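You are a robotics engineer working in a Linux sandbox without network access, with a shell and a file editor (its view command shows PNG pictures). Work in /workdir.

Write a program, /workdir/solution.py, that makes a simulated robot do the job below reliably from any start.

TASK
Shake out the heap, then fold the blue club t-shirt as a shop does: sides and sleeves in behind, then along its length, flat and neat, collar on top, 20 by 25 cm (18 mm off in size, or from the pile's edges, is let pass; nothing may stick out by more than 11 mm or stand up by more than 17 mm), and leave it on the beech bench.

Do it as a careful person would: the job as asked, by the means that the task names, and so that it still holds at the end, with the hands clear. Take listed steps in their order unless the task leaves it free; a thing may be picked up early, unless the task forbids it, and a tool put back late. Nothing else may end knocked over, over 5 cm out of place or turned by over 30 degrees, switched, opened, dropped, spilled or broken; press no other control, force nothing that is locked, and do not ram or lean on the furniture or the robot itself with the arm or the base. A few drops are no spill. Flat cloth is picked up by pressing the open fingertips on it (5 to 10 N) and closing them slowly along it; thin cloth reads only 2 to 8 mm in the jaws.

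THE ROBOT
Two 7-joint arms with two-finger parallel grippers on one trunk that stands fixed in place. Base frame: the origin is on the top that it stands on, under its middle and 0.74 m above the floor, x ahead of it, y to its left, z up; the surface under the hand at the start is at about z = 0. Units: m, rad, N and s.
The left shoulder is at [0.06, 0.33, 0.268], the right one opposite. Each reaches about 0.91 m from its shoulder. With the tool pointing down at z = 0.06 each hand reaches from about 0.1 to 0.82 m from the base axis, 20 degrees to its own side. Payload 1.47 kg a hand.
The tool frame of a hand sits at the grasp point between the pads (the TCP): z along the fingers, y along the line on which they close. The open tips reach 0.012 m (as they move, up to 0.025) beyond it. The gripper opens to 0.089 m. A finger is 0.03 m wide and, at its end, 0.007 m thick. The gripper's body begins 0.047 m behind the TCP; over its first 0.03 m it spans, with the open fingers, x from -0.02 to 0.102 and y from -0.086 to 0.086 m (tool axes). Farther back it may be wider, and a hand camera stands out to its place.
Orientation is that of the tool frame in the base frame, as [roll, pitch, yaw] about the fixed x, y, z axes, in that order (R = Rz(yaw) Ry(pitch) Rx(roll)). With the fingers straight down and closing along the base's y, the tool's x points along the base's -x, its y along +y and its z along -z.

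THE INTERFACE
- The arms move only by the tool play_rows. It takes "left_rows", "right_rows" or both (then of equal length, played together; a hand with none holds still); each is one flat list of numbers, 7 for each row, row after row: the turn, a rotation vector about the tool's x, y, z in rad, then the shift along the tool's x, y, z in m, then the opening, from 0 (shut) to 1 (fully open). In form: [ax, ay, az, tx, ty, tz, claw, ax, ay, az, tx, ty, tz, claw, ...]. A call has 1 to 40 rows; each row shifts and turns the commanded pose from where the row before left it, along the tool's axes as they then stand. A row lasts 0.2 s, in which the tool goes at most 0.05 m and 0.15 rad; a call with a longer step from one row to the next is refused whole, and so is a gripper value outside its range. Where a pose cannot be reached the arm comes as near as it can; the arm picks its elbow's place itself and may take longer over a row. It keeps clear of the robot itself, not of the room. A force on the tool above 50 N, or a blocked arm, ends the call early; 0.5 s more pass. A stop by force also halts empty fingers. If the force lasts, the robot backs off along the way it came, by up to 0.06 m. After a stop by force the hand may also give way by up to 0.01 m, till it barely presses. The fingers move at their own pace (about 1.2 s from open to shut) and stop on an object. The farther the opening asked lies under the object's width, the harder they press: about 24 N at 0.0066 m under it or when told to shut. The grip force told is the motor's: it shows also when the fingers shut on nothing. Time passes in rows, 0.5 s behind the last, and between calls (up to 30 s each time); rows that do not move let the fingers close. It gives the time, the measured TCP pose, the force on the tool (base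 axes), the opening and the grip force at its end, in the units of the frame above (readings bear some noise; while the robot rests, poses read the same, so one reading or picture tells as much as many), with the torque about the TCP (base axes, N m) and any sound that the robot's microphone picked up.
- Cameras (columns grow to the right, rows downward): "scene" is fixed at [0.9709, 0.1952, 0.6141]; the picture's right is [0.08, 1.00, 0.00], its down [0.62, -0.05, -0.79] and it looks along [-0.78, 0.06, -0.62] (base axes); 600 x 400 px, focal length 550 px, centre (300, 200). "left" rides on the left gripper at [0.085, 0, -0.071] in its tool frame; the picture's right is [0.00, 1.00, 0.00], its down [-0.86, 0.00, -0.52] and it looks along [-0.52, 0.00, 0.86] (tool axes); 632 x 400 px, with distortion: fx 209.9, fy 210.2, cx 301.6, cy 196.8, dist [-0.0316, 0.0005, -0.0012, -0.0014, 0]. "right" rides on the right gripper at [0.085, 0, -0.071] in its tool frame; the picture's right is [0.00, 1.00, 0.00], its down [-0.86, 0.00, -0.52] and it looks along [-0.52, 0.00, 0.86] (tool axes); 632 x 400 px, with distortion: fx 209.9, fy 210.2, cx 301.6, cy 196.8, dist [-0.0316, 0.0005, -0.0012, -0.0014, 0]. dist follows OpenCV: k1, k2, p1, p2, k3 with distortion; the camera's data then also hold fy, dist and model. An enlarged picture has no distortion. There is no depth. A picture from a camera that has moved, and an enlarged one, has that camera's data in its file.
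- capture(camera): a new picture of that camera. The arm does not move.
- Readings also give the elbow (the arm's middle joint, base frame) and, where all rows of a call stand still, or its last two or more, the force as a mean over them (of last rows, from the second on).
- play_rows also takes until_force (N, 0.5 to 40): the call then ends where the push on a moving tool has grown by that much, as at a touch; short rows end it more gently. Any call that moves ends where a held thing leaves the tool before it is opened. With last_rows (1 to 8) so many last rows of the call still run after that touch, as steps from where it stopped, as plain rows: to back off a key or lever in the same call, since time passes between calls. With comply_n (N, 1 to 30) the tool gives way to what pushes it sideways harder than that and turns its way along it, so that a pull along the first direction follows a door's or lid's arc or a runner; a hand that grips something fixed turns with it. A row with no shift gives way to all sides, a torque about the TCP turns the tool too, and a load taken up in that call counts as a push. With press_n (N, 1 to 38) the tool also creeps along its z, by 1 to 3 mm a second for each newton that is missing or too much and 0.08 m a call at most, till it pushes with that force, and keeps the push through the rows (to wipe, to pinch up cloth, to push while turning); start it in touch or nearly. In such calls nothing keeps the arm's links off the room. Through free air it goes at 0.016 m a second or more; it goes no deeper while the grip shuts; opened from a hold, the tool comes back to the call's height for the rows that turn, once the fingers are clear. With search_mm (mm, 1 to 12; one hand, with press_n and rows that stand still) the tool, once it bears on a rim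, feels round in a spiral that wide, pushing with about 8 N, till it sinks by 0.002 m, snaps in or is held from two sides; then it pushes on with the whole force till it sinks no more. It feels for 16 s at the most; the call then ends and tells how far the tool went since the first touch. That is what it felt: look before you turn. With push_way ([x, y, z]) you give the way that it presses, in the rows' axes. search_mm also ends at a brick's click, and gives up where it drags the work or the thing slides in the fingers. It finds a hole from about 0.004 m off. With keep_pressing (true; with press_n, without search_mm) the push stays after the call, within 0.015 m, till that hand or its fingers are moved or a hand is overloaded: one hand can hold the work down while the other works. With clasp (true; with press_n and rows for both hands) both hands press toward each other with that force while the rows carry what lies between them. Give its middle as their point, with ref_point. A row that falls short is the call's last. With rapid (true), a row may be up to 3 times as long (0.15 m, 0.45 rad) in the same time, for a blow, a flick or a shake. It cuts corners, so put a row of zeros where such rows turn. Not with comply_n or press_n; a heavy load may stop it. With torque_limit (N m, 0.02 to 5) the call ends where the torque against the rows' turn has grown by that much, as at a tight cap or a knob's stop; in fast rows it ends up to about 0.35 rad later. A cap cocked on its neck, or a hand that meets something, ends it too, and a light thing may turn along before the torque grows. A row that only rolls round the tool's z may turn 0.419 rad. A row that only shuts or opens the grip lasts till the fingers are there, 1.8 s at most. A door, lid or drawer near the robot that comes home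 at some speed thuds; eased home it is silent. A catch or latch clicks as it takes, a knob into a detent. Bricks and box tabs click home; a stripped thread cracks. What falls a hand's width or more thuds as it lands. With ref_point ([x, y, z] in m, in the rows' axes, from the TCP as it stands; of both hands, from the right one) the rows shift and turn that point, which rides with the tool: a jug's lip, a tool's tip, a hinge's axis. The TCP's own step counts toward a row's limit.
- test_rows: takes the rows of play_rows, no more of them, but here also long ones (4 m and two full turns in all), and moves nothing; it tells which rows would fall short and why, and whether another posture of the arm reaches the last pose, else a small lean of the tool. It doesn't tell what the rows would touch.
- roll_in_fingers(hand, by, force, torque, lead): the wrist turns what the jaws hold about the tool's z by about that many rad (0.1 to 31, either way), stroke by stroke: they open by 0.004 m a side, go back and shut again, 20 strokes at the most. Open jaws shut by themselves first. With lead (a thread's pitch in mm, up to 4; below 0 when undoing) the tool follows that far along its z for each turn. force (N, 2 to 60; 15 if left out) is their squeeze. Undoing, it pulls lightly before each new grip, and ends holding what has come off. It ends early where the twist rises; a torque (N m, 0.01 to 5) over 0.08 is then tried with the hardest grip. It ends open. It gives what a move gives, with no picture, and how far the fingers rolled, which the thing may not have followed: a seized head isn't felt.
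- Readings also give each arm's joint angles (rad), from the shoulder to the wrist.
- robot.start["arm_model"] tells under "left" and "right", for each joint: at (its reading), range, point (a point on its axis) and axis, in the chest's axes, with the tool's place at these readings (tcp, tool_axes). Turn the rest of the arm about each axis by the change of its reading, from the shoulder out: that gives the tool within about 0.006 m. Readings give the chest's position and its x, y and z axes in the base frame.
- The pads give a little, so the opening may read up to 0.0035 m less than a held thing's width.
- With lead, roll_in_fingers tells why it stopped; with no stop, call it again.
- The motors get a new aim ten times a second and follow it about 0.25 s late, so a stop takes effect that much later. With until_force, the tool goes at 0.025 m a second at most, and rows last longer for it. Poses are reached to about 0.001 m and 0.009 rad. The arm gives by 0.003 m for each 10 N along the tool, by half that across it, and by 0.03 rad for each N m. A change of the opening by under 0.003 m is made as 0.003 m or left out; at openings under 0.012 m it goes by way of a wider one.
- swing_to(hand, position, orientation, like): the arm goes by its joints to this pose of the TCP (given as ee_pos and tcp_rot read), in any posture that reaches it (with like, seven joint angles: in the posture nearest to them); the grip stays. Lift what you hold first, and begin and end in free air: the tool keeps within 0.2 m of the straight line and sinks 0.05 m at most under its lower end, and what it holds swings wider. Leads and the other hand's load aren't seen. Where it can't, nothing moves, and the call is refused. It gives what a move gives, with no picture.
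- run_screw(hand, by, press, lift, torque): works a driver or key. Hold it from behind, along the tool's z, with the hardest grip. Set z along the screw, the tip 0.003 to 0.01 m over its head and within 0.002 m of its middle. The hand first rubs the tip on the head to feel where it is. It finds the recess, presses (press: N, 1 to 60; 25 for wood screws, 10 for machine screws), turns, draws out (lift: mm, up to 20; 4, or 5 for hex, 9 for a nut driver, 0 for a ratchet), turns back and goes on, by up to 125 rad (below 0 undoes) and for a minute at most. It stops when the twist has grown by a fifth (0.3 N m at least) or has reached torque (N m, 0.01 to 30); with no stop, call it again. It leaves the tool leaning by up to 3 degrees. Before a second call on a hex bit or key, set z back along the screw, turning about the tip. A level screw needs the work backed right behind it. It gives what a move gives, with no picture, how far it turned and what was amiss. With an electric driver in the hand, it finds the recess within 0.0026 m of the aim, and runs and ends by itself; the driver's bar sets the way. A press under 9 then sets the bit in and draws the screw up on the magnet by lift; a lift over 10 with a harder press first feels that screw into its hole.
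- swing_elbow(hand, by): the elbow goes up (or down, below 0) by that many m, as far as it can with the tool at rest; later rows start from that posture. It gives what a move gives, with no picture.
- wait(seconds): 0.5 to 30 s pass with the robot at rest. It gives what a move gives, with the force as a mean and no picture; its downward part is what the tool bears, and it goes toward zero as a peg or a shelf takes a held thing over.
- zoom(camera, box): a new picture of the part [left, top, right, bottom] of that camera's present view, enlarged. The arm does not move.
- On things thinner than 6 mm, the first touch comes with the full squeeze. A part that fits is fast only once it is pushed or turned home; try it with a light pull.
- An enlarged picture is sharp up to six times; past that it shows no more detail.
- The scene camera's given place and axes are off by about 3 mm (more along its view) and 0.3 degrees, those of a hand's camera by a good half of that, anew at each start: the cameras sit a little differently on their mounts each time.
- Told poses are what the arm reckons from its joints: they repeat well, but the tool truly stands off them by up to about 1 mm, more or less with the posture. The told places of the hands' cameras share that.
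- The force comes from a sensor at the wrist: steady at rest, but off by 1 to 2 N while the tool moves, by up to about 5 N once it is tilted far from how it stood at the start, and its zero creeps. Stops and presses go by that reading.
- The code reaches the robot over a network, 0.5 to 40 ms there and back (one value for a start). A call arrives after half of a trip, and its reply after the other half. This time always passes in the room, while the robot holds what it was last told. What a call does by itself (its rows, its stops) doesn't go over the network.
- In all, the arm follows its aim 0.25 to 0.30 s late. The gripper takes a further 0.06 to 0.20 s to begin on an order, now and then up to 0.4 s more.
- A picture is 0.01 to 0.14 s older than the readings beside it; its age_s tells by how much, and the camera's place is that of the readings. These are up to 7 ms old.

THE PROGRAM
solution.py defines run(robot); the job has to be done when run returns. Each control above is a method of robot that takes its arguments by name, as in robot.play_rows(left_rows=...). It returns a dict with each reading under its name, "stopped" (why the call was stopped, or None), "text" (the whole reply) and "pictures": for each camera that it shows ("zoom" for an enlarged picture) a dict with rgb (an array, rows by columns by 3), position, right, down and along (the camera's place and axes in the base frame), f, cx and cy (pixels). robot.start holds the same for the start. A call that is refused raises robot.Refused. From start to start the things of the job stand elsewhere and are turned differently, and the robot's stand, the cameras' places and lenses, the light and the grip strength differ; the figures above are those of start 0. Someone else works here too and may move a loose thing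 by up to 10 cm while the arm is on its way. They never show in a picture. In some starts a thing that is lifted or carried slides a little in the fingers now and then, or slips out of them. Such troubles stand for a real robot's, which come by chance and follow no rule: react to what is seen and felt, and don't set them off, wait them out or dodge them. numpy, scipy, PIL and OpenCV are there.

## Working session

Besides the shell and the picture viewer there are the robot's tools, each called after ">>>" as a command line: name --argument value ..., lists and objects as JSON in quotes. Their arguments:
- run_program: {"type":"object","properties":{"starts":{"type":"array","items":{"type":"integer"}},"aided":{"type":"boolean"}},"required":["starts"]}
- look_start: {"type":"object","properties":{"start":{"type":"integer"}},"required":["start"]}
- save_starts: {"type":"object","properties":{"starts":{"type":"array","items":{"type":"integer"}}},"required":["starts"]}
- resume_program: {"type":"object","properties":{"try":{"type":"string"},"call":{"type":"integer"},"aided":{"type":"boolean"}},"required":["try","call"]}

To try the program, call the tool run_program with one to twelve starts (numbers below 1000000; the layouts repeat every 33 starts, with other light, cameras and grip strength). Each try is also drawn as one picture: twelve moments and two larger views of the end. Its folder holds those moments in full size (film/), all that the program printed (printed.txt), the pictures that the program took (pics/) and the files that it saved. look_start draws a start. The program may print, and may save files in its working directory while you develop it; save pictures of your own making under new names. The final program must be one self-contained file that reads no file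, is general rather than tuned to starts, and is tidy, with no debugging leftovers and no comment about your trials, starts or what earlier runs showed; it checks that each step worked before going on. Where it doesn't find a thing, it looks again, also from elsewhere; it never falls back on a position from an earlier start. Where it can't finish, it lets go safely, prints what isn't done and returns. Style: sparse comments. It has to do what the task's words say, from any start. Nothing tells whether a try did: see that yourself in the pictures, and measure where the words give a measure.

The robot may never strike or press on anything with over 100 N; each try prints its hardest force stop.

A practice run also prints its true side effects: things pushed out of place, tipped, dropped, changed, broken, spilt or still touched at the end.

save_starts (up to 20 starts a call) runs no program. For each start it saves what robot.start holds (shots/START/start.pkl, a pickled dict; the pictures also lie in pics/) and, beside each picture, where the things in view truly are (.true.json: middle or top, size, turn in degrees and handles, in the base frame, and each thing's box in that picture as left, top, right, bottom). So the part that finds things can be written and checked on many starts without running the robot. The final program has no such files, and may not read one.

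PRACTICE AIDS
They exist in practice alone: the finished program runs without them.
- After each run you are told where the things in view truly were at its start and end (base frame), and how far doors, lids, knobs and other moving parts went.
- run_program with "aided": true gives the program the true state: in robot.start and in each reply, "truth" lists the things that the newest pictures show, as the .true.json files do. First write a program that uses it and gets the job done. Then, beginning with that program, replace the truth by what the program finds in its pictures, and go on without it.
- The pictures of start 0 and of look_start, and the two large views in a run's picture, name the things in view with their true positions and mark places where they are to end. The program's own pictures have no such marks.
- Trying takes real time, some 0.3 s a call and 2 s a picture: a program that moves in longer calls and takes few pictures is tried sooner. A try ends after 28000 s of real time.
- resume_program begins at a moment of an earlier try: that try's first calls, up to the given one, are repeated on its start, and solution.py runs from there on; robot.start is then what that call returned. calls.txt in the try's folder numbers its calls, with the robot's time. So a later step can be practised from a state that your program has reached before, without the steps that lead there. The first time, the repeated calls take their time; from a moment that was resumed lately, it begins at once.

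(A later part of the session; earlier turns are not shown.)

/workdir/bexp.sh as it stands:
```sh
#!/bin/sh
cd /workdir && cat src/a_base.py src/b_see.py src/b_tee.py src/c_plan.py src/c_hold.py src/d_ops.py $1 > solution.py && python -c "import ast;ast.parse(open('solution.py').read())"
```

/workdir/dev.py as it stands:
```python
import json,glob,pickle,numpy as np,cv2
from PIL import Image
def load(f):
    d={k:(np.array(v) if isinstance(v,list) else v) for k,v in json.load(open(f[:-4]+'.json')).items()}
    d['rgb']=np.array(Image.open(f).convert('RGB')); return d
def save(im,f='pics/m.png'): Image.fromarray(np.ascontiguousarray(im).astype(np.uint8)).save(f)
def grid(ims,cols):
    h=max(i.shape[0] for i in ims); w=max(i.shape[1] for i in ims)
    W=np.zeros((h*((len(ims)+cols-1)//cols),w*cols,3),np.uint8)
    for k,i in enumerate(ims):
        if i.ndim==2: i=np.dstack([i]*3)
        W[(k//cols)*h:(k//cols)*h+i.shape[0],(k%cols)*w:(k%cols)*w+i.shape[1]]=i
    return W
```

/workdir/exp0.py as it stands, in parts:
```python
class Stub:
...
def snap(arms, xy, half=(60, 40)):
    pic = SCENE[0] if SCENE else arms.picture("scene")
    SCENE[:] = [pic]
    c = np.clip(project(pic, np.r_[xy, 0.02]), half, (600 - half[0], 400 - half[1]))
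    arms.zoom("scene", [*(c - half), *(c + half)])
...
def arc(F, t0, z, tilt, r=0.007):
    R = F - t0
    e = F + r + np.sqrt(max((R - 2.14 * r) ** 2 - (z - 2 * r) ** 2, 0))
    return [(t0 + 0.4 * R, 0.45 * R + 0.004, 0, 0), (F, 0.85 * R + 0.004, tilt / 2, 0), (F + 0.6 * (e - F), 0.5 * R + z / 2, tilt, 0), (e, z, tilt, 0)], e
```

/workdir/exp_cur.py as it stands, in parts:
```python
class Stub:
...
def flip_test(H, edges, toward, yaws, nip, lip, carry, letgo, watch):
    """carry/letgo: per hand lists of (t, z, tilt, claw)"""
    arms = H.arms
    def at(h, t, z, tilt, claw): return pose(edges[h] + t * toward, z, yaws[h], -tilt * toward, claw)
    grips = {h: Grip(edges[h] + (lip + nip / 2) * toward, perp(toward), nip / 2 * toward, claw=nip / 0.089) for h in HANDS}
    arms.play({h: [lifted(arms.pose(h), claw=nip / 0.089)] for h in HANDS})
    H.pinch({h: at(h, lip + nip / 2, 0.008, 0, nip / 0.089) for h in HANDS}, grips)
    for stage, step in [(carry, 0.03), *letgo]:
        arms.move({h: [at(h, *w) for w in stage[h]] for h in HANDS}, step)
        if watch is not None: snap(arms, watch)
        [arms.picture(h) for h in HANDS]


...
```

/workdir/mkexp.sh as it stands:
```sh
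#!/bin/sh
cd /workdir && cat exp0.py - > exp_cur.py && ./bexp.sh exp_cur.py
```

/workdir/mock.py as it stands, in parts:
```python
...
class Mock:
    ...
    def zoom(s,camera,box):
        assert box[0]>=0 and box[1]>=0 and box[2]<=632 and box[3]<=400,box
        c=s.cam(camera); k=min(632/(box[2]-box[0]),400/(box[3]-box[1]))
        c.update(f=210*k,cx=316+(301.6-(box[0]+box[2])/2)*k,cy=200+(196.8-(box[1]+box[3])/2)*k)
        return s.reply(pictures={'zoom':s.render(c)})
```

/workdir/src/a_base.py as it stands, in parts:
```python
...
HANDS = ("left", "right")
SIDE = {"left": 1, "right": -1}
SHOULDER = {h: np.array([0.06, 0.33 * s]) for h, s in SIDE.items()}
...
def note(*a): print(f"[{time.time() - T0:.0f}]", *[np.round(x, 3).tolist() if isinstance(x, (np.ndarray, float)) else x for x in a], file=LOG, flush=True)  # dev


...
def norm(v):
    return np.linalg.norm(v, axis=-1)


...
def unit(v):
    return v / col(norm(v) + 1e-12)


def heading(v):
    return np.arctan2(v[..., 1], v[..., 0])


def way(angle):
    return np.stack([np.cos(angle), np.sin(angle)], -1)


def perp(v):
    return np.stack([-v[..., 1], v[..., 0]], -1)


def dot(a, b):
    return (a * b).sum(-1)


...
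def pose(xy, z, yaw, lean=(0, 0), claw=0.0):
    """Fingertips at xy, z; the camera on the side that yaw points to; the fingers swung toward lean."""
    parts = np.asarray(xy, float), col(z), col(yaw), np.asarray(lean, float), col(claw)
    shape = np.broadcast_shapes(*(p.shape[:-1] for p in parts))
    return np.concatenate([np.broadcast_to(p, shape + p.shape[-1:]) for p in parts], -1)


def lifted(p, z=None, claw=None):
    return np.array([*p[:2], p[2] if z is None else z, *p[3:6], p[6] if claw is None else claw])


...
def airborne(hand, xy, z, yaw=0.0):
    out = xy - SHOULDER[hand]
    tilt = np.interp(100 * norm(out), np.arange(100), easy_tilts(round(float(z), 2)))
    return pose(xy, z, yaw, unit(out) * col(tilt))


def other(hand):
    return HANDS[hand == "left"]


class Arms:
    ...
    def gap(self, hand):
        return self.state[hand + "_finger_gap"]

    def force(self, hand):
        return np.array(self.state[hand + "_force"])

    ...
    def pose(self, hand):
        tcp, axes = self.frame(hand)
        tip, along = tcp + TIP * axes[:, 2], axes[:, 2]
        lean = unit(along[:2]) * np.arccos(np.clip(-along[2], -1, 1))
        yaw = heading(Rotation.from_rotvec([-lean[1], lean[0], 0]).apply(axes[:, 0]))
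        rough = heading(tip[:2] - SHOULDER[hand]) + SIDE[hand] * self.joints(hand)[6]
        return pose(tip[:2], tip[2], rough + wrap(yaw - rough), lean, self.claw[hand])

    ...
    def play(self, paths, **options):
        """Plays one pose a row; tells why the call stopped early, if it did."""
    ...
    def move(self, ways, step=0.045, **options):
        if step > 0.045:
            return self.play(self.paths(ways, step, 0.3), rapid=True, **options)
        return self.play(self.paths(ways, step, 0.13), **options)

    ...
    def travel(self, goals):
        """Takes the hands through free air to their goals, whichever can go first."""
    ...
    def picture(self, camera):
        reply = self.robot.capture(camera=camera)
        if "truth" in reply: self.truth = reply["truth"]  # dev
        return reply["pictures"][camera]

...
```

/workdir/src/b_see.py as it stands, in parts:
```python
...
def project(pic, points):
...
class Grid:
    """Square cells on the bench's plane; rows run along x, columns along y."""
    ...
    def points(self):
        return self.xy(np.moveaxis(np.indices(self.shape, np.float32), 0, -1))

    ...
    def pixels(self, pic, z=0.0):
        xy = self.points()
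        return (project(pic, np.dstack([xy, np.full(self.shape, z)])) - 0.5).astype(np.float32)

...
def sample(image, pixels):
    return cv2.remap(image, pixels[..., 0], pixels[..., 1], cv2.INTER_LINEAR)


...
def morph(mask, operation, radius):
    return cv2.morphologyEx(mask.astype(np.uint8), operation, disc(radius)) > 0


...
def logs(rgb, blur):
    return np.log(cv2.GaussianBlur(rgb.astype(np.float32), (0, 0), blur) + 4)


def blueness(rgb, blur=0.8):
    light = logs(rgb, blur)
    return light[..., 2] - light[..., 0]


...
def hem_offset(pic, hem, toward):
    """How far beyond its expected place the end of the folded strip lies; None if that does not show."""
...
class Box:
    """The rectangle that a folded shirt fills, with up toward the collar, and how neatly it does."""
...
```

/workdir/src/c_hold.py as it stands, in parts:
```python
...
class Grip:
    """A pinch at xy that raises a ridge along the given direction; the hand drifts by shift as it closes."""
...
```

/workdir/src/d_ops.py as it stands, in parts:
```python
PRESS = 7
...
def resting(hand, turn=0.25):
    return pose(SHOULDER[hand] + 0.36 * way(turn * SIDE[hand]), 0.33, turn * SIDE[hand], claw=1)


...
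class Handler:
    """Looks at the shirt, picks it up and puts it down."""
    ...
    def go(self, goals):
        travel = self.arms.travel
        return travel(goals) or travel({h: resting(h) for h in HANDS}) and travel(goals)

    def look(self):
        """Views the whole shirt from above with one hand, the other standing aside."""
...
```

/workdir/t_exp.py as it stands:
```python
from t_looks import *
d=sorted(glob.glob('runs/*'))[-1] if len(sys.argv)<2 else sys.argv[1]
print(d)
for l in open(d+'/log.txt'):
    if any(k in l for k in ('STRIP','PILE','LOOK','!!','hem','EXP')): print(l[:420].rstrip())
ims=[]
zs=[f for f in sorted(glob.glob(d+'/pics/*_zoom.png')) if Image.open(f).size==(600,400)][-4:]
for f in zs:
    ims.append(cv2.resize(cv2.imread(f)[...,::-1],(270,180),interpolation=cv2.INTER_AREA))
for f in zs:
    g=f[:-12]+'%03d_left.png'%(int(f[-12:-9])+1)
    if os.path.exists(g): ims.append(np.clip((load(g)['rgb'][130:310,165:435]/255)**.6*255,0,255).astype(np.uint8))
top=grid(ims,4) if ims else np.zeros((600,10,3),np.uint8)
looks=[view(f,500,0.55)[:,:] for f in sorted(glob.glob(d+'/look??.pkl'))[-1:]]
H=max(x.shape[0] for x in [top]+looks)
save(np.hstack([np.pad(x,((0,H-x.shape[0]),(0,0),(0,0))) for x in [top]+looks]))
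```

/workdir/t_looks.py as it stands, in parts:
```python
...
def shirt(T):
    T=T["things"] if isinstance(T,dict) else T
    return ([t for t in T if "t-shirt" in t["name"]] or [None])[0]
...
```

>>> resume_program --try "015_start1" --call 181 --aided true

```text
start 1: the program crashed; ended at 339 s after 17 calls; force stops 0; side effects: none; picture: runs/018_start1/film.png
truly, at the start (base frame, m): beech bench top [0.352, -0.135, 0.0], turned 90.0 degrees; blue club t-shirt middle [0.108, -0.142, 0.03], its own corners (two of the hem, then the upper outer ends) [[0.186, -0.126, 0.002], [0.105, -0.111, 0.005], [0.08, -0.06, 0.001], [0.197, -0.197, 0.001]], the middle of its top edge [0.009, -0.164, 0.009], 17% lying open; landing pad middle [0.307, -0.563, 0.024], its own corners [[0.316, -0.569, 0.001], [0.233, -0.475, 0.01], [0.296, -0.512, 0.09], [0.411, -0.677, 0.001]], 19% lying open; shirt tub middle [0.368, 0.315, 0.043], turned -163.0 degrees
truly, at the end (base frame, m): beech bench top [0.352, -0.135, 0.0], turned 90.0 degrees; blue club t-shirt middle [0.464, -0.081, 0.007], its own corners (two of the hem, then the upper outer ends) [[0.213, -0.112, 0.017], [0.209, -0.046, 0.018], [0.573, -0.112, 0.022], [0.596, -0.024, 0.005]], the middle of its top edge [0.683, -0.083, 0.002], 53% lying open; shirt tub middle [0.368, 0.315, 0.043], turned -163.0 degrees
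Traceback (most recent call last):
  File "solution.py", line 1416, in run
    flip_test(H, edges, toward, dict.fromkeys(HANDS, -0.01), nip, lip, {h: A[h][0] for h in HANDS}, letgo, np.array([0.24, 0.0]))
    ~~~~~~~~~^^^^^^^^^^^^^^^^^^^^^^^^^^^^^^^^^^^^^^^^^^^^^^^^^^^^^^^^^^^^^^^^^^^^^^^^^^^^^^^^^^^^^^^^^^^^^^^^^^^^^^^^^^^^^^^^^^^^
  File "solution.py", line 1394, in flip_test
    arms.move({h: [at(h, *w) for w in stage[h]] for h in HANDS}, step)
    ~~~~~~~~~^^^^^^^^^^^^^^^^^^^^^^^^^^^^^^^^^^^^^^^^^^^^^^^^^^^^^^^^^
  File "solution.py", line 174, in move
    return self.play(self.paths(ways, step, 0.13), **options)
           ~~~~~~~~~^^^^^^^^^^^^^^^^^^^^^^^^^^^^^^^^^^^^^^^^^
  File "solution.py", line 152, in play
    raise Trouble("a hand fell short")
<run_path>.Trouble: a hand fell short
```

```bash
cd /workdir; python t_exp.py
```

```text
runs/018_start1
[86]    !! ['left hand out of reach, approached as far as the arm can: row 8 (row 8: the arm is stretched; short by 0.009 m and 0.0 rad)']
```

View /workdir/pics/m.png

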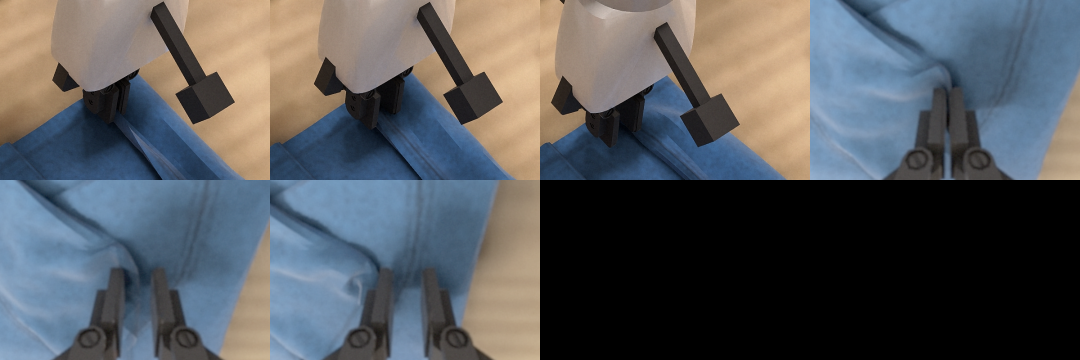

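```bash
cd /workdir; ls runs/018_start1/film; python - <<'E'
from dev import *
fs=sorted(glob.glob('runs/018_start1/film/*.png'))
for f in fs: print(f, Image.open(f).size)
E
sed -i 's/    for stage, step in \[(carry, 0.03), \*letgo\]:/    for stage, step in [(carry, 0.03), *letgo]:/' exp0.py
python - <<'E'
s=open('/workdir/exp0.py').read()
s=s.replace("""    def at(h, t, z, tilt, claw): return pose(edges[h] + t * toward, z, yaws[h], -tilt * toward, claw)
""","""    def at(h, t, z, tilt, claw):
        if z > 0.1: return lifted(airborne(h, edges[h] + t * toward, z, yaws[h]), claw=claw)
        return pose(edges[h] + t * toward, z, yaws[h], -tilt * toward, claw)
""")
open('/workdir/exp0.py','w').write(s)
E
cat exp0.py exp_cur.py >/dev/null; sed -n '/^def run/,$p' exp_cur.py | ./mkexp.sh
```

```text
00_323s.png
01_323s.png
02_323s.png
03_334s.png
04_334s.png
05_334s.png
06_334s.png
07_334s.png
08_334s.png
09_339s.png
10_339s.png
11_339s.png
runs/018_start1/film/00_323s.png (640, 400)
runs/018_start1/film/01_323s.png (640, 400)
runs/018_start1/film/02_323s.png (640, 400)
runs/018_start1/film/03_334s.png (640, 400)
runs/018_start1/film/04_334s.png (640, 400)
runs/018_start1/film/05_334s.png (640, 400)
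runs/018_start1/film/06_334s.png (640, 400)
runs/018_start1/film/07_334s.png (640, 400)
runs/018_start1/film/08_334s.png (640, 400)
runs/018_start1/film/09_339s.png (640, 400)
runs/018_start1/film/10_339s.png (640, 400)
runs/018_start1/film/11_339s.png (640, 400)
```

View /workdir/runs/018_start1/film.png

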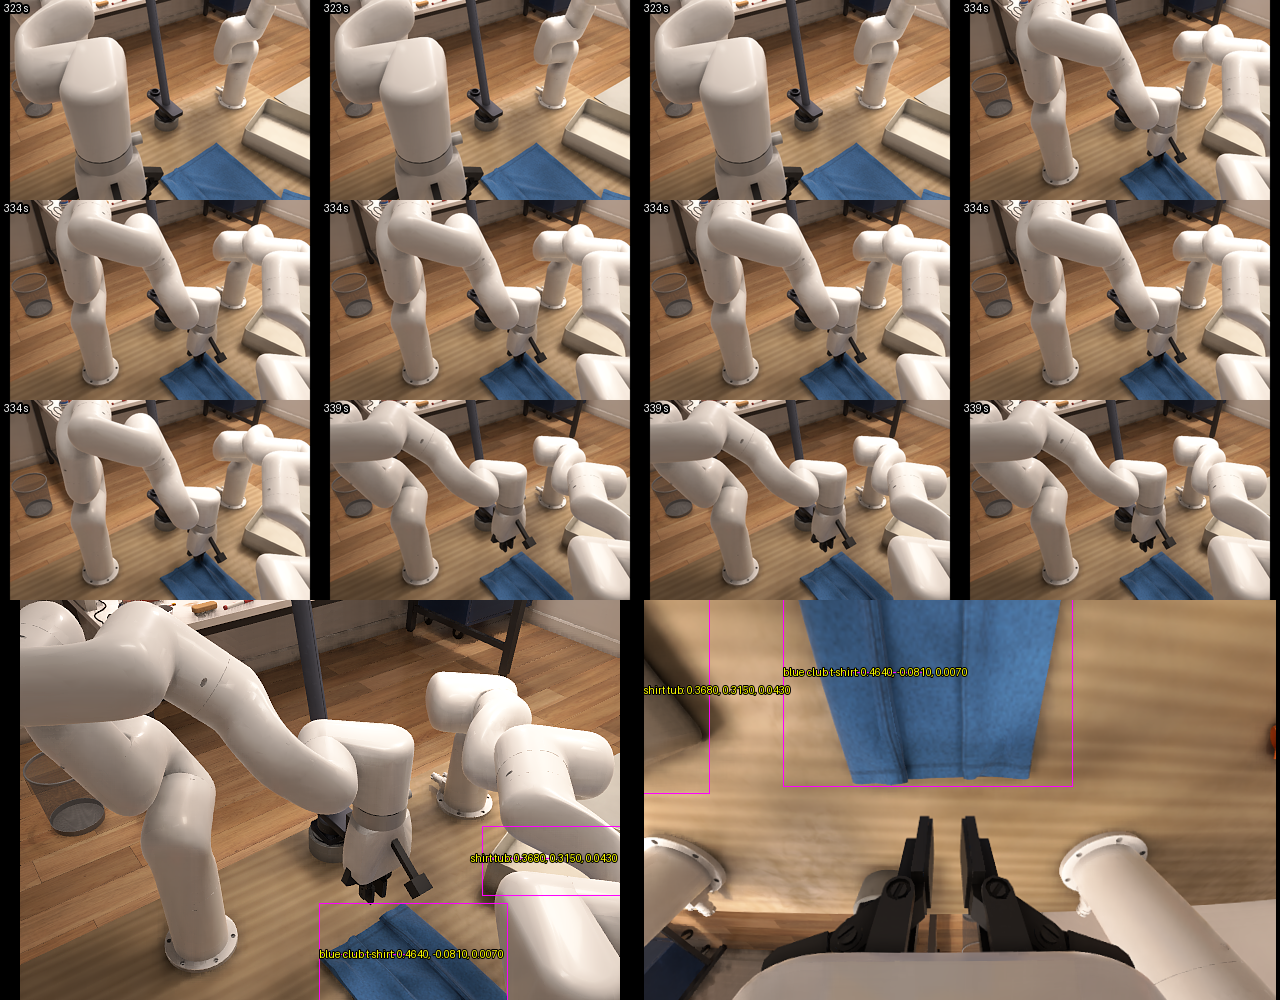

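>>> resume_program --try "015_start1" --call 181 --aided true

```text
start 1: the program ran to its end; ended at 347 s after 31 calls; force stops 0; side effects: none; picture: runs/019_start1/film.png
truly, at the start (base frame, m): beech bench top [0.352, -0.135, 0.0], turned 90.0 degrees; blue club t-shirt middle [0.108, -0.142, 0.03], its own corners (two of the hem, then the upper outer ends) [[0.186, -0.126, 0.002], [0.105, -0.111, 0.005], [0.08, -0.06, 0.001], [0.197, -0.197, 0.001]], the middle of its top edge [0.009, -0.164, 0.009], 17% lying open; landing pad middle [0.307, -0.563, 0.024], its own corners [[0.316, -0.569, 0.001], [0.233, -0.475, 0.01], [0.296, -0.512, 0.09], [0.411, -0.677, 0.001]], 19% lying open; shirt tub middle [0.368, 0.315, 0.043], turned -163.0 degrees
truly, at the end (base frame, m): beech bench top [0.352, -0.135, 0.0], turned 90.0 degrees; blue club t-shirt middle [0.464, -0.081, 0.006], its own corners (two of the hem, then the upper outer ends) [[0.213, -0.112, 0.017], [0.207, -0.036, 0.013], [0.567, -0.114, 0.022], [0.596, -0.024, 0.006]], the middle of its top edge [0.683, -0.083, 0.002], 53% lying open; shirt tub middle [0.368, 0.315, 0.043], turned -163.0 degrees
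```

```bash
cd /workdir; python t_exp.py
```

```text
runs/019_start1
[84] LOOK 1 345.8 right area 0.097 [{}, {'top_z': 0.031, 'own_corners': [[0.213, -0.112, 0.017], [0.207, -0.036, 0.013], [0.567, -0.114, 0.022], [0.596, -0.024, 0.006]], 'lies_open': 0.53, 'neck': [0.683, -0.083, 0.002]}, {'centre': [0.368, 0.315, 0.043]}]
[86] STRIP [0.203, 0.478] [0.001, 0.008, 0.002, 0.013] 0.997 [[-0.101, 0.103], [-0.102, 0.102], [-0.101, 0.101], [-0.1, 0.1], [-0.098, 0.103]]
```

View /workdir/pics/m.png

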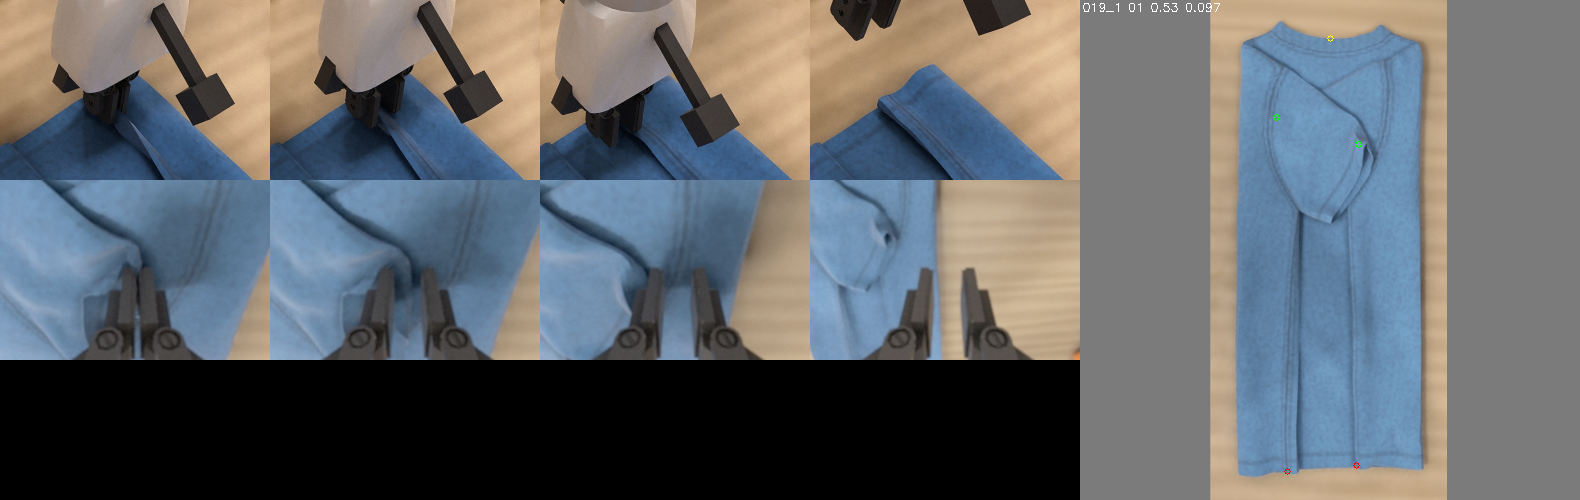

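```bash
cd /workdir; cat >> exp0.py <<'E'

def stereo_pair(H, centre, hand, tag):
    arms = H.arms
    pics = []
    out = unit(centre - SHOULDER[hand])
    arms.travel({other(hand): resting(other(hand))})
    for s in (-1, 1):
        p = pose(centre - 0.02 * out + s * 0.06 * perp(out), 0.3, heading(out), 0.4 * out, 1)
        if s < 0: arms.travel({hand: p})
        else: arms.move({hand: [p]})
        whole = arms.picture(hand)
        c = project(whole, np.r_[centre, 0.02])
        px = project(whole, np.c_[centre + 0.17 * way(np.arange(12) * np.pi / 6), np.full(12, 0.02)])
        half = max(np.ptp(px[:, 1]) / 2, np.ptp(px[:, 0]) / 2 / 1.58)
        c = (px.min(0) + px.max(0)) / 2
        pics.append(arms.zoom(hand, np.clip([*(c - [half * 1.58, half]), *(c + [half * 1.58, half])], 0, [632, 400, 632, 400])))
    pickle.dump((pics, centre, getattr(arms, "truth", None)), open(f"stereo_{tag}.pkl", "wb"))
    t = [t for t in arms.truth if "t-shirt" in t["name"]][0]
    c = np.array(t["corners"])[:, :2]
    note("EXP", tag, "top", t["top_z"], "sides", norm(c - np.roll(c, 1, 0)), t["own_corners"], t["neck"])


def second(H, sleeve_claw=0.0):
    arms = H.arms
    edges = {"left": np.array([0.574, 0.179]), "right": np.array([0.23, 0.093])}
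    toward = np.array([-0.01, -1.0])
    F = {"left": 0.163, "right": 0.08}
    nip, lip = 0.03, 0.004
    Z = {"left": 0.018, "right": 0.014}
    A = {h: arc(F[h], nip + lip, Z[h], 0) for h in HANDS}
    def at(h, t, z, tilt, claw):
        if z > 0.1: return lifted(airborne(h, edges[h] + t * toward, z, -0.01), claw=claw)
        return pose(edges[h] + t * toward, z, -0.01, -tilt * toward, claw)
    grips = {h: Grip(edges[h] + (lip + nip / 2) * toward, perp(toward), nip / 2 * toward, claw=nip / 0.089) for h in HANDS}
    arms.play({h: [lifted(arms.pose(h), claw=nip / 0.089)] for h in HANDS})
    pinch2(H, {h: at(h, lip + nip / 2, 0.008, 0, nip / 0.089) for h in HANDS}, grips, sleeve_claw)
    arms.move({h: [at(h, *w[:3], sleeve_claw) for w in A[h][0]] for h in HANDS}, 0.03)
    note("EXP gaps", [arms.gap(h) for h in HANDS], [arms.state[h + "_grasp_force"] for h in HANDS])
    arms.move({h: [at(h, A[h][1] + 0.006, Z[h], 0, 0.18)] for h in HANDS}, 0.03)
    arms.move({h: [at(h, *w) for w in [(A[h][1] + 0.035, Z[h], 0, 0.18), (A[h][1] + 0.065, Z[h] + 0.003, 0, 0.18), (A[h][1] + 0.07, 0.16, 0, 0.18)]] for h in HANDS}, 0.02)
    H.spot = np.array([0.45, -0.08])


def pinch2(self, poses, grips, shut):
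    arms = self.arms
    arms.move({h: [lifted(p, p[2] + 0.04), p] for h, p in poses.items()})
    count = 1 + int(max(norm(g.shift) for g in grips.values()) / 0.0072)
    paths = {}
    for hand, grip in grips.items():
        p = arms.pose(hand)
        paths[hand] = [p] * 4 + [pose(p[:2] + t * grip.shift, p[2], p[3], p[4:6], (1 - t) * p[6] + t * shut)
                                 for t in np.linspace(0, 1, count + 1)[1:]]
    arms.play(paths, press_n=PRESS)
    note("EXP pinched", [arms.gap(h) for h in HANDS], [arms.state[h + "_grasp_force"] for h in HANDS])


def half(H, shape, nip=0.03, lip=0.004, low=0.03, extra=0.0, push=0.06, shut=0.0, inset=0.025):
    arms = H.arms
    box = Box(shape, np.array([1.0, 0]))
    note("STRIP", box.size, box.proud, box.filled)
    own, toward = box.outline, -box.up
    top = own[own[:, 1] > box.size[1] / 2 - 0.06]
    sides = own[np.abs(own[:, 1] - box.size[1] / 2 + 0.055) < 0.015, 0]
    edges = [box.at(u, top[np.argsort(np.abs(top[:, 0] - u))[:5], 1].max()) for u in (sides.min() + inset, sides.max() - inset)]
    edges = dict(zip(HANDS, sorted(edges, key=lambda e: -e[1])))
    hem, collar = box.at(0, -box.size[1] / 2), box.at(0, top[:, 1].max())
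    yaw = {h: heading(SIDE[h] * perp(box.up)) for h in HANDS}
    def at(h, t, z, claw):
        xy = edges[h] + t * toward
        lean = airborne(h, xy, z)[4:6]
        ridge = way(yaw[h])
        return pose(xy, z, yaw[h], lean if z > 0.08 else ridge * dot(lean, ridge), claw)
    grips = {h: Grip(edges[h] + (lip + nip / 2) * toward, perp(toward), nip / 2 * toward, claw=nip / 0.089) for h in HANDS}
    H.go({h: pose(edges[h] + 0.02 * toward + SIDE[h] * 0.06 * perp(box.up), 0.16, yaw[h], airborne(h, edges[h], 0.16)[4:6], nip / 0.089) for h in HANDS})
    pinch2(H, {h: at(h, lip + nip / 2, 0.008, nip / 0.089) for h in HANDS}, grips, shut)
    t0 = lip + nip
    mid = (edges["left"] + edges["right"]) / 2
    slide = 0.11
    end = dot(hem - mid, toward) - slide - dot(mid + t0 * toward - collar, toward) + extra
    upper = 0.2
    arms.move({h: [at(h, t, z, shut) for t, z in ((t0, 0.1), (t0, 0.23), (end - upper, upper))] for h in HANDS}, 0.025)
    offsets = [d for d in (hem_offset(arms.picture(h), hem - slide * toward, toward) for h in HANDS) if d is not None]
    end += np.mean(offsets or [0])
    note("EXP end", end, offsets, hem - slide * toward + np.mean(offsets or [0]) * toward)
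    arms.move({h: [at(h, t, z, shut) for t, z in ((end - 0.45 * upper, 0.55 * upper + low / 2), (end - 0.03, low + 0.03), (end, low))] for h in HANDS}, 0.025)
    watch = mid + (end - 0.09) * toward
    snap(arms, watch, (105, 70)); [arms.picture(h) for h in HANDS]
    arms.move({h: [at(h, end + 0.006, low, 0.18)] for h in HANDS}, 0.03)
    snap(arms, watch, (105, 70)); [arms.picture(h) for h in HANDS]
    arms.move({h: [at(h, end + push / 2, low - 0.004, 0.18)] for h in HANDS}, 0.015)
    snap(arms, watch, (105, 70)); [arms.picture(h) for h in HANDS]
    arms.move({h: [at(h, end + push, low - 0.008, 0.18), lifted(at(h, end + push, 0.12, 0.18)) + np.r_[SIDE[h] * 0.03 * perp(box.up), np.zeros(5)]] for h in HANDS}, 0.02)
    snap(arms, watch, (105, 70)); [arms.picture(h) for h in HANDS]
    H.spot = watch


def pile(H, tag):
    shape = H.look()
    box = Box(shape, np.array([-1.0, 0]))
    note("PILE", box.size, box.proud, box.filled)
    stereo_pair(H, box.middle, "right", tag)
    return box
E
./mkexp.sh <<'E'
def run(robot):
    H = Handler(robot); H.bench = Stub()
    second(H, 0.045)
    shape = H.look()
    stereo_pair(H, np.array([0.55, -0.08]), "right", "strip")
    half(H, shape)
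    pile(H, "pile")
E
python - <<'E'
import pickle
w,t,T=pickle.load(open('/workdir/runs/015_start1/look09.pkl','rb'))
print(T)
E
```

```text
[{'name': 'beech bench', 'top': [0.352, -0.135, 0.0], 'size': [1.28, 0.85], 'yaw': 90.0}, {'name': 'blue club t-shirt', 'centre': [0.444, -0.069, 0.012], 'corners': [[0.318, 0.045, 0.004], [0.32, -0.178, 0.008], [0.553, -0.173, 0.019], [0.542, 0.029, 0.021]], 'top_z': 0.039, 'own_corners': [[0.325, -0.097, 0.012], [0.319, 0.012, 0.014], [0.433, -0.099, 0.008], [0.406, -0.017, 0.015]], 'lies_open': 0.28, 'neck': [0.348, -0.078, 0.008]}, {'name': 'landing pad', 'centre': [0.307, -0.563, 0.024], 'corners': [[0.223, -0.498, 0.013], [0.331, -0.675, 0.038], [0.436, -0.666, 0.015], [0.267, -0.454, 0.001]], 'top_z': 0.09, 'own_corners': [[0.316, -0.569, 0.001], [0.233, -0.475, 0.01], [0.296, -0.512, 0.09], [0.411, -0.677, 0.001]], 'lies_open': 0.19}]
```

>>> resume_program --try "015_start1" --call 181 --aided true

```text
start 1: the program crashed; ended at 332 s after 4 calls; force stops 0; side effects: club tee is still touched; picture: runs/020_start1/film.png
truly, at the start (base frame, m): beech bench top [0.352, -0.135, 0.0], turned 90.0 degrees; blue club t-shirt middle [0.108, -0.142, 0.03], its own corners (two of the hem, then the upper outer ends) [[0.186, -0.126, 0.002], [0.105, -0.111, 0.005], [0.08, -0.06, 0.001], [0.197, -0.197, 0.001]], the middle of its top edge [0.009, -0.164, 0.009], 17% lying open; landing pad middle [0.307, -0.563, 0.024], its own corners [[0.316, -0.569, 0.001], [0.233, -0.475, 0.01], [0.296, -0.512, 0.09], [0.411, -0.677, 0.001]], 19% lying open; shirt tub middle [0.368, 0.315, 0.043], turned -163.0 degrees
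truly, at the end (base frame, m): beech bench top [0.352, -0.135, 0.0], turned 90.0 degrees; blue club t-shirt middle [0.464, -0.053, 0.006], its own corners (two of the hem, then the upper outer ends) [[0.214, -0.111, 0.017], [0.208, 0.038, 0.025], [0.584, 0.15, 0.007], [0.595, -0.024, 0.011]], the middle of its top edge [0.684, -0.083, 0.002], 70% lying open; shirt tub middle [0.368, 0.315, 0.043], turned -163.0 degrees
Traceback (most recent call last):
  File "solution.py", line 1511, in run
    second(H, 0.045)
    ~~~~~~^^^^^^^^^^
  File "solution.py", line 1443, in second
    arms.move({h: [at(h, *w[:3], sleeve_claw) for w in A[h][0]] for h in HANDS}, 0.03)
    ~~~~~~~~~^^^^^^^^^^^^^^^^^^^^^^^^^^^^^^^^^^^^^^^^^^^^^^^^^^^^^^^^^^^^^^^^^^^^^^^^^
  File "solution.py", line 174, in move
    return self.play(self.paths(ways, step, 0.13), **options)
           ~~~~~~~~~^^^^^^^^^^^^^^^^^^^^^^^^^^^^^^^^^^^^^^^^^
  File "solution.py", line 155, in play
    raise Trouble(self.state["stopped"])
<run_path>.Trouble: stopped in row 4 (left hand): the held thing left the tool; the commanded pose is now the measured one
```

```bash
cd /workdir; python t_exp.py
```

```text
runs/020_start1
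[27] EXP pinched [0.0045, 0.0032] [0.0, 13.4]
```

```bash
cd /workdir; ./mkexp.sh <<'E'
def run(robot):
    H = Handler(robot); H.bench = Stub()
    second(H, 0.0)
    shape = H.look()
    stereo_pair(H, np.array([0.55, -0.08]), "right", "strip")
    half(H, shape)
    pile(H, "pile")
E
```

```text
(no output)
```

>>> resume_program --try "015_start1" --call 181 --aided true

```text
start 1: the program ran to its end; ended at 385 s after 61 calls; force stops 0; side effects: none; picture: runs/021_start1/film.png
truly, at the start (base frame, m): beech bench top [0.352, -0.135, 0.0], turned 90.0 degrees; blue club t-shirt middle [0.108, -0.142, 0.03], its own corners (two of the hem, then the upper outer ends) [[0.186, -0.126, 0.002], [0.105, -0.111, 0.005], [0.08, -0.06, 0.001], [0.197, -0.197, 0.001]], the middle of its top edge [0.009, -0.164, 0.009], 17% lying open; landing pad middle [0.307, -0.563, 0.024], its own corners [[0.316, -0.569, 0.001], [0.233, -0.475, 0.01], [0.296, -0.512, 0.09], [0.411, -0.677, 0.001]], 19% lying open; shirt tub middle [0.368, 0.315, 0.043], turned -163.0 degrees
truly, at the end (base frame, m): beech bench top [0.352, -0.135, 0.0], turned 90.0 degrees; blue club t-shirt middle [0.444, -0.073, 0.013], its own corners (two of the hem, then the upper outer ends) [[0.312, -0.106, 0.014], [0.304, -0.027, 0.019], [0.456, -0.037, 0.005], [0.484, -0.068, 0.019]], the middle of its top edge [0.336, -0.08, 0.007], 28% lying open; shirt tub middle [0.368, 0.315, 0.043], turned -163.0 degrees
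```

```bash
cd /workdir; python t_exp.py
```

```text
runs/021_start1
[22] EXP pinched [0.0026, 0.0032] [6.7, 8.4]
[44] EXP gaps [0.0026, 0.0032] [6.5, 9.0]
[75] LOOK 1 344.4 right area 0.097 [{}, {'top_z': 0.028, 'own_corners': [[0.214, -0.111, 0.017], [0.208, -0.035, 0.018], [0.568, -0.108, 0.024], [0.596, -0.024, 0.006]], 'lies_open': 0.53, 'neck': [0.683, -0.083, 0.002]}, {'centre': [0.368, 0.315, 0.043]}]
[82] EXP strip top 0.028 sides [0.468, 0.2, 0.468, 0.19] [[0.214, -0.111, 0.017], [0.208, -0.035, 0.018], [0.568, -0.108, 0.024], [0.596, -0.024, 0.006]] [0.683, -0.083, 0.002]
[82] STRIP [0.204, 0.479] [0.001, 0.007, 0.002, 0.013] 0.995
[114] EXP pinched [0.0035, 0.0026] [27.6, 4.2]
[150]   hem 0.73387027 -0.5037246 [0.006, 0.007, 0.007, 0.018, 0.022]
[151]   hem 0.72458017 -0.47199202 [0.007, 0.007, 0.008, 0.015, 0.022]
[151] EXP end 0.329 [np.float64(0.007000000000000006), np.float64(0.007999999999999993)] [0.312, -0.08]
[223] LOOK 2 381.1 right area 0.051 [{}, {'top_z': 0.039, 'own_corners': [[0.312, -0.106, 0.014], [0.304, -0.027, 0.019], [0.456, -0.037, 0.005], [0.484, -0.068, 0.019]], 'lies_open': 0.28, 'neck': [0.336, -0.08, 0.007]}, {'centre': [0.368, 0.315, 0.043]}]
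[224] PILE [0.216, 0.239] [0.005, 0.006, 0.001, 0.004] 0.997
[230] EXP pile top 0.039 sides [0.236, 0.206, 0.245, 0.203] [[0.312, -0.106, 0.014], [0.304, -0.027, 0.019], [0.456, -0.037, 0.005], [0.484, -0.068, 0.019]] [0.336, -0.08, 0.007]
```

```bash
cd /workdir; cat > t_st.py <<'E'
from t_looks import *
def grain(pic):
    light = logs(pic["rgb"], 1.0).sum(-1)
    return light - cv2.GaussianBlur(light, (0, 0), 6)
def heights(pics, grid, levels=np.arange(-0.004, 0.08, 0.001), win=4):
    grains = [grain(p) for p in pics]
    xy = grid.points()
    match = []
    mean = lambda a: cv2.GaussianBlur(a, (0, 0), win)
    for z in levels:
        a, b = (sample(g, grid.pixels(p, z)) for g, p in zip(grains, pics))
        a, b = a / np.sqrt(mean(a * a) + 1e-6), b / np.sqrt(mean(b * b) + 1e-6)
        match.append(mean(np.clip(a * b, -2, 2)))
    match = np.array(match)
    return levels[match.argmax(0)], match.max(0)
if __name__=='__main__':
    ims=[]
    for f in sys.argv[1:]:
        pics,c,T=pickle.load(open(f,'rb'))
        g=Grid(c-0.16,c+0.16,0.001)
        t=time.time(); z,m=heights(pics,g); print(time.time()-t)
        xy=g.points()
        px=(project(pics[0],np.dstack([xy,z]))-.5).astype(np.float32)
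        rgb=sample(pics[0]['rgb'],px)
        blue=blueness(rgb)>0.1
        blue=ndimage.binary_fill_holes(blue)
        ins=morph(blue,cv2.MORPH_ERODE,6)
        print(f,'wood',np.median(z[~blue&(m>.3)]),'match',np.median(m[ins]),'z pct',np.percentile(z[ins&(m>.3)],(5,25,50,75,95,99,100)).round(3),shirt(T)['top_z'])
        col_=cv2.applyColorMap(np.clip(z/0.05*255,0,255).astype(np.uint8),cv2.COLORMAP_TURBO)[...,::-1]
        col_=col_*(m>.25)[...,None]
        ims+=[cv2.resize(np.ascontiguousarray(x[::-1,::-1]).astype(np.uint8),(480,480)) for x in (np.clip((rgb/255)**.7*255,0,255),col_)]
    save(grid(ims,4 if len(ims)>2 else 2),'pics/s.png')
E
python t_st.py runs/021_start1/stereo_*.pkl
```

```text
1.0230729579925537
runs/021_start1/stereo_pile.pkl wood 0.002 match 0.7143183 z pct [0.005 0.014 0.021 0.028 0.034 0.057 0.079] 0.039
1.0933561325073242
runs/021_start1/stereo_strip.pkl wood 0.001 match 0.6855514 z pct [0.002 0.007 0.011 0.014 0.017 0.055 0.079] 0.028
```

View /workdir/pics/s.png

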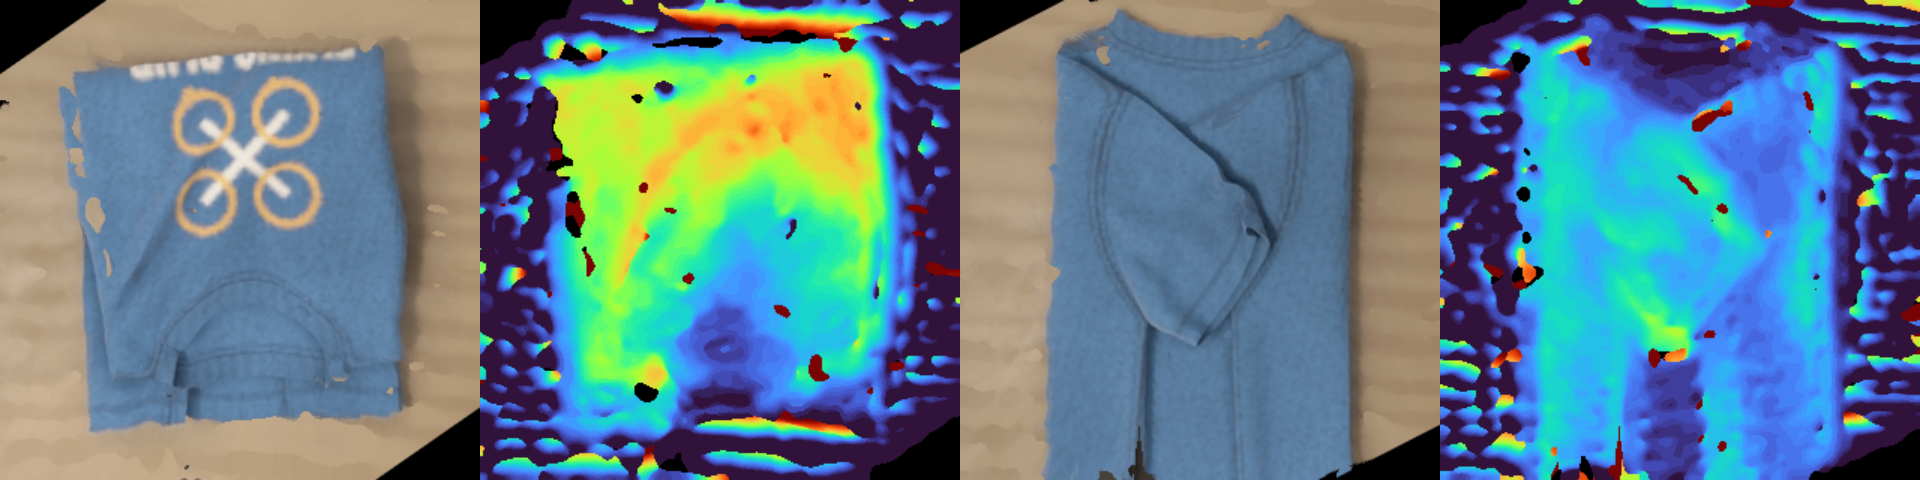

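View /workdir/pics/m.png

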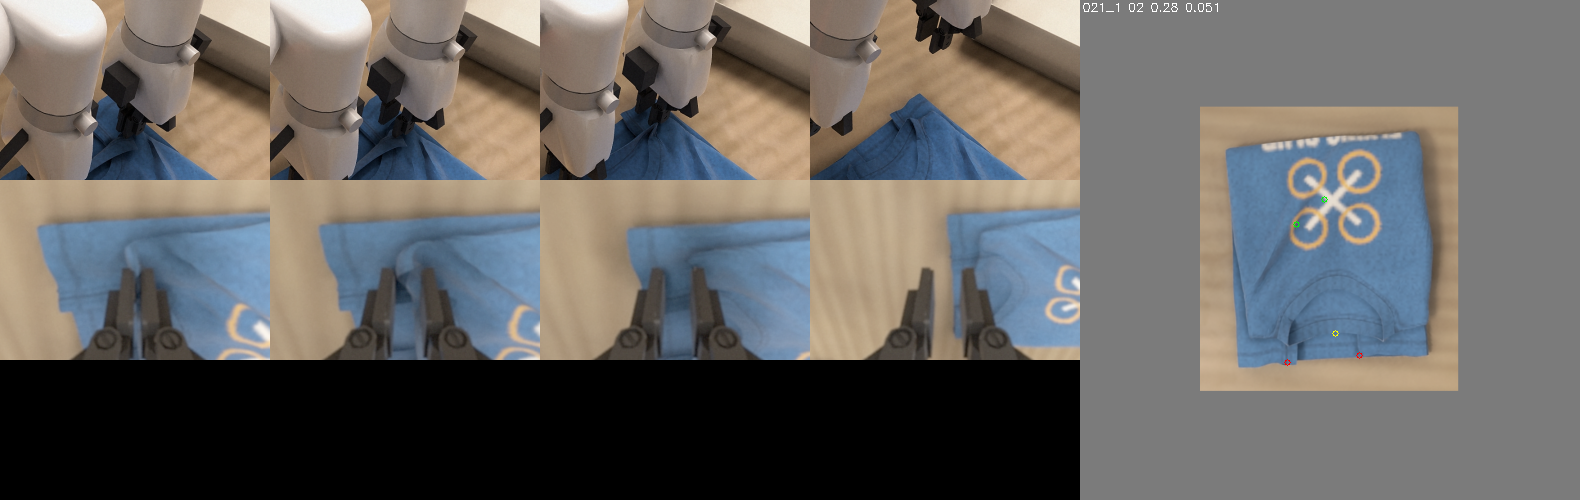

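```bash
cd /workdir; tail -3 runs/021_start1/calls.txt; cat >> exp0.py <<'E'

def pat(H, hand, points, yaw, claw=1.0, force=6):
    arms = H.arms
    def at(xy, z): return pose(xy, z, yaw, (0, 0), claw)
    arms.travel({hand: at(points[0], 0.12)})
    for xy in points:
        arms.move({hand: [at(xy, 0.045), at(xy, 0.02)]})
        arms.move({hand: [at(xy, -0.014)]}, 0.005, until_force=force)
        note("EXP pat", arms.pose(hand)[:3], arms.force(hand))
        arms.move({hand: [at(xy, 0.045)]})
    arms.move({hand: [at(points[-1], 0.12)]})
E
./mkexp.sh <<'E'
def run(robot):
    H = Handler(robot); H.bench = Stub()
    H.spot = np.array([0.43, -0.08])
    pat(H, "right", [np.array([0.53, -0.12]), np.array([0.52, -0.03]), np.array([0.48, -0.12]), np.array([0.47, -0.03])], 0.1, 0.6)
    pile(H, "pat")
E
```

```text
240 384.7 s play_rows
241 384.7 s capture
242 384.8 s zoom
```

>>> resume_program --try "021_start1" --call 242 --aided true

```text
start 1: the program ran to its end; ended at 413 s after 27 calls; force stops 0; side effects: none; picture: runs/022_start1/film.png
truly, at the start (base frame, m): beech bench top [0.352, -0.135, 0.0], turned 90.0 degrees; blue club t-shirt middle [0.108, -0.142, 0.03], its own corners (two of the hem, then the upper outer ends) [[0.186, -0.126, 0.002], [0.105, -0.111, 0.005], [0.08, -0.06, 0.001], [0.197, -0.197, 0.001]], the middle of its top edge [0.009, -0.164, 0.009], 17% lying open; landing pad middle [0.307, -0.563, 0.024], its own corners [[0.316, -0.569, 0.001], [0.233, -0.475, 0.01], [0.296, -0.512, 0.09], [0.411, -0.677, 0.001]], 19% lying open; shirt tub middle [0.368, 0.315, 0.043], turned -163.0 degrees
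truly, at the end (base frame, m): beech bench top [0.352, -0.135, 0.0], turned 90.0 degrees; blue club t-shirt middle [0.445, -0.074, 0.011], its own corners (two of the hem, then the upper outer ends) [[0.312, -0.106, 0.014], [0.304, -0.027, 0.019], [0.455, -0.037, 0.005], [0.486, -0.067, 0.013]], the middle of its top edge [0.338, -0.082, 0.007], 29% lying open; shirt tub middle [0.368, 0.315, 0.043], turned -163.0 degrees
```

```bash
cd /workdir; python t_exp.py; python t_st.py runs/021_start1/stereo_pile.pkl runs/022_start1/stereo_*.pkl
```

```text
runs/022_start1
[241] EXP pat [0.532, -0.12, 0.008] [-1.1, 0.0, 3.0]
[269] EXP pat [0.522, -0.029, 0.006] [-1.1, -0.3, 3.0]
[306] EXP pat [0.481, -0.119, 0.008] [-1.1, 0.9, 3.2]
[346] EXP pat [0.471, -0.029, 0.006] [-1.2, -0.8, 2.7]
[364] LOOK 1 409.4 right area 0.052 [{}, {'top_z': 0.031, 'own_corners': [[0.312, -0.106, 0.014], [0.304, -0.027, 0.019], [0.455, -0.037, 0.005], [0.486, -0.067, 0.013]], 'lies_open': 0.29, 'neck': [0.338, -0.082, 0.007]}, {'centre': [0.368, 0.315, 0.043]}]
[365] PILE [0.215, 0.245] [0.005, 0.004, 0.001, 0.003] 0.994
[371] EXP pat top 0.031 sides [0.24, 0.206, 0.248, 0.201] [[0.312, -0.106, 0.014], [0.304, -0.027, 0.019], [0.455, -0.037, 0.005], [0.486, -0.067, 0.013]] [0.338, -0.082, 0.007]
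1.180743932723999
runs/021_start1/stereo_pile.pkl wood 0.002 match 0.7143183 z pct [0.005 0.014 0.021 0.028 0.034 0.057 0.079] 0.039
1.3168914318084717
runs/022_start1/stereo_pat.pkl wood 0.002 match 0.7249449 z pct [0.005 0.015 0.019 0.023 0.027 0.031 0.079] 0.031
```

View /workdir/pics/s.png

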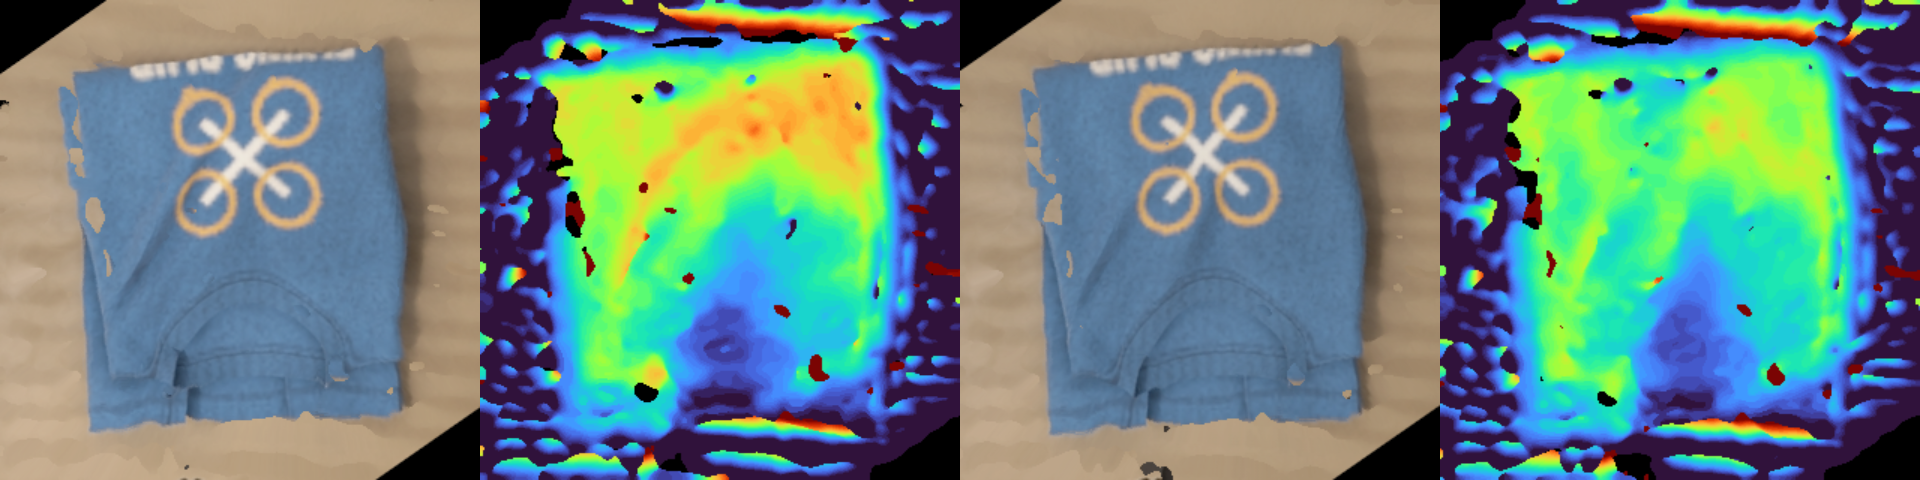

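```bash
cd /workdir
cat >> exp0.py <<'E'

def pat2(H, hand, points, yaw, claw=0.5, z=0.006):
    arms = H.arms
    def at(xy, z): return pose(xy, z, yaw, (0, 0), claw)
    arms.travel({hand: at(points[0], 0.12)})
    for xy in points:
        arms.move({hand: [at(xy, 0.045), at(xy, 0.02), at(xy, z), at(xy, z)]})
        note("EXP pat", arms.pose(hand)[:3], arms.force(hand))
        arms.move({hand: [at(xy, 0.045)]})
    arms.move({hand: [at(points[-1], 0.12)]})
E
./mkexp.sh <<'E'
def run(robot):
    H = Handler(robot); H.bench = Stub()
    H.spot = np.array([0.43, -0.08])
    up = way(0.07); c = np.array([0.551, -0.068])
    pat2(H, "right", [c - a * up + b * perp(up) for a, b in ((0.06, 0.05), (0.06, -0.05), (0.014, -0.062), (0.014, 0), (0.014, 0.062))], 0.07, 0.5)
    pile(H, "pat")
E
```

```text
(no output)
```

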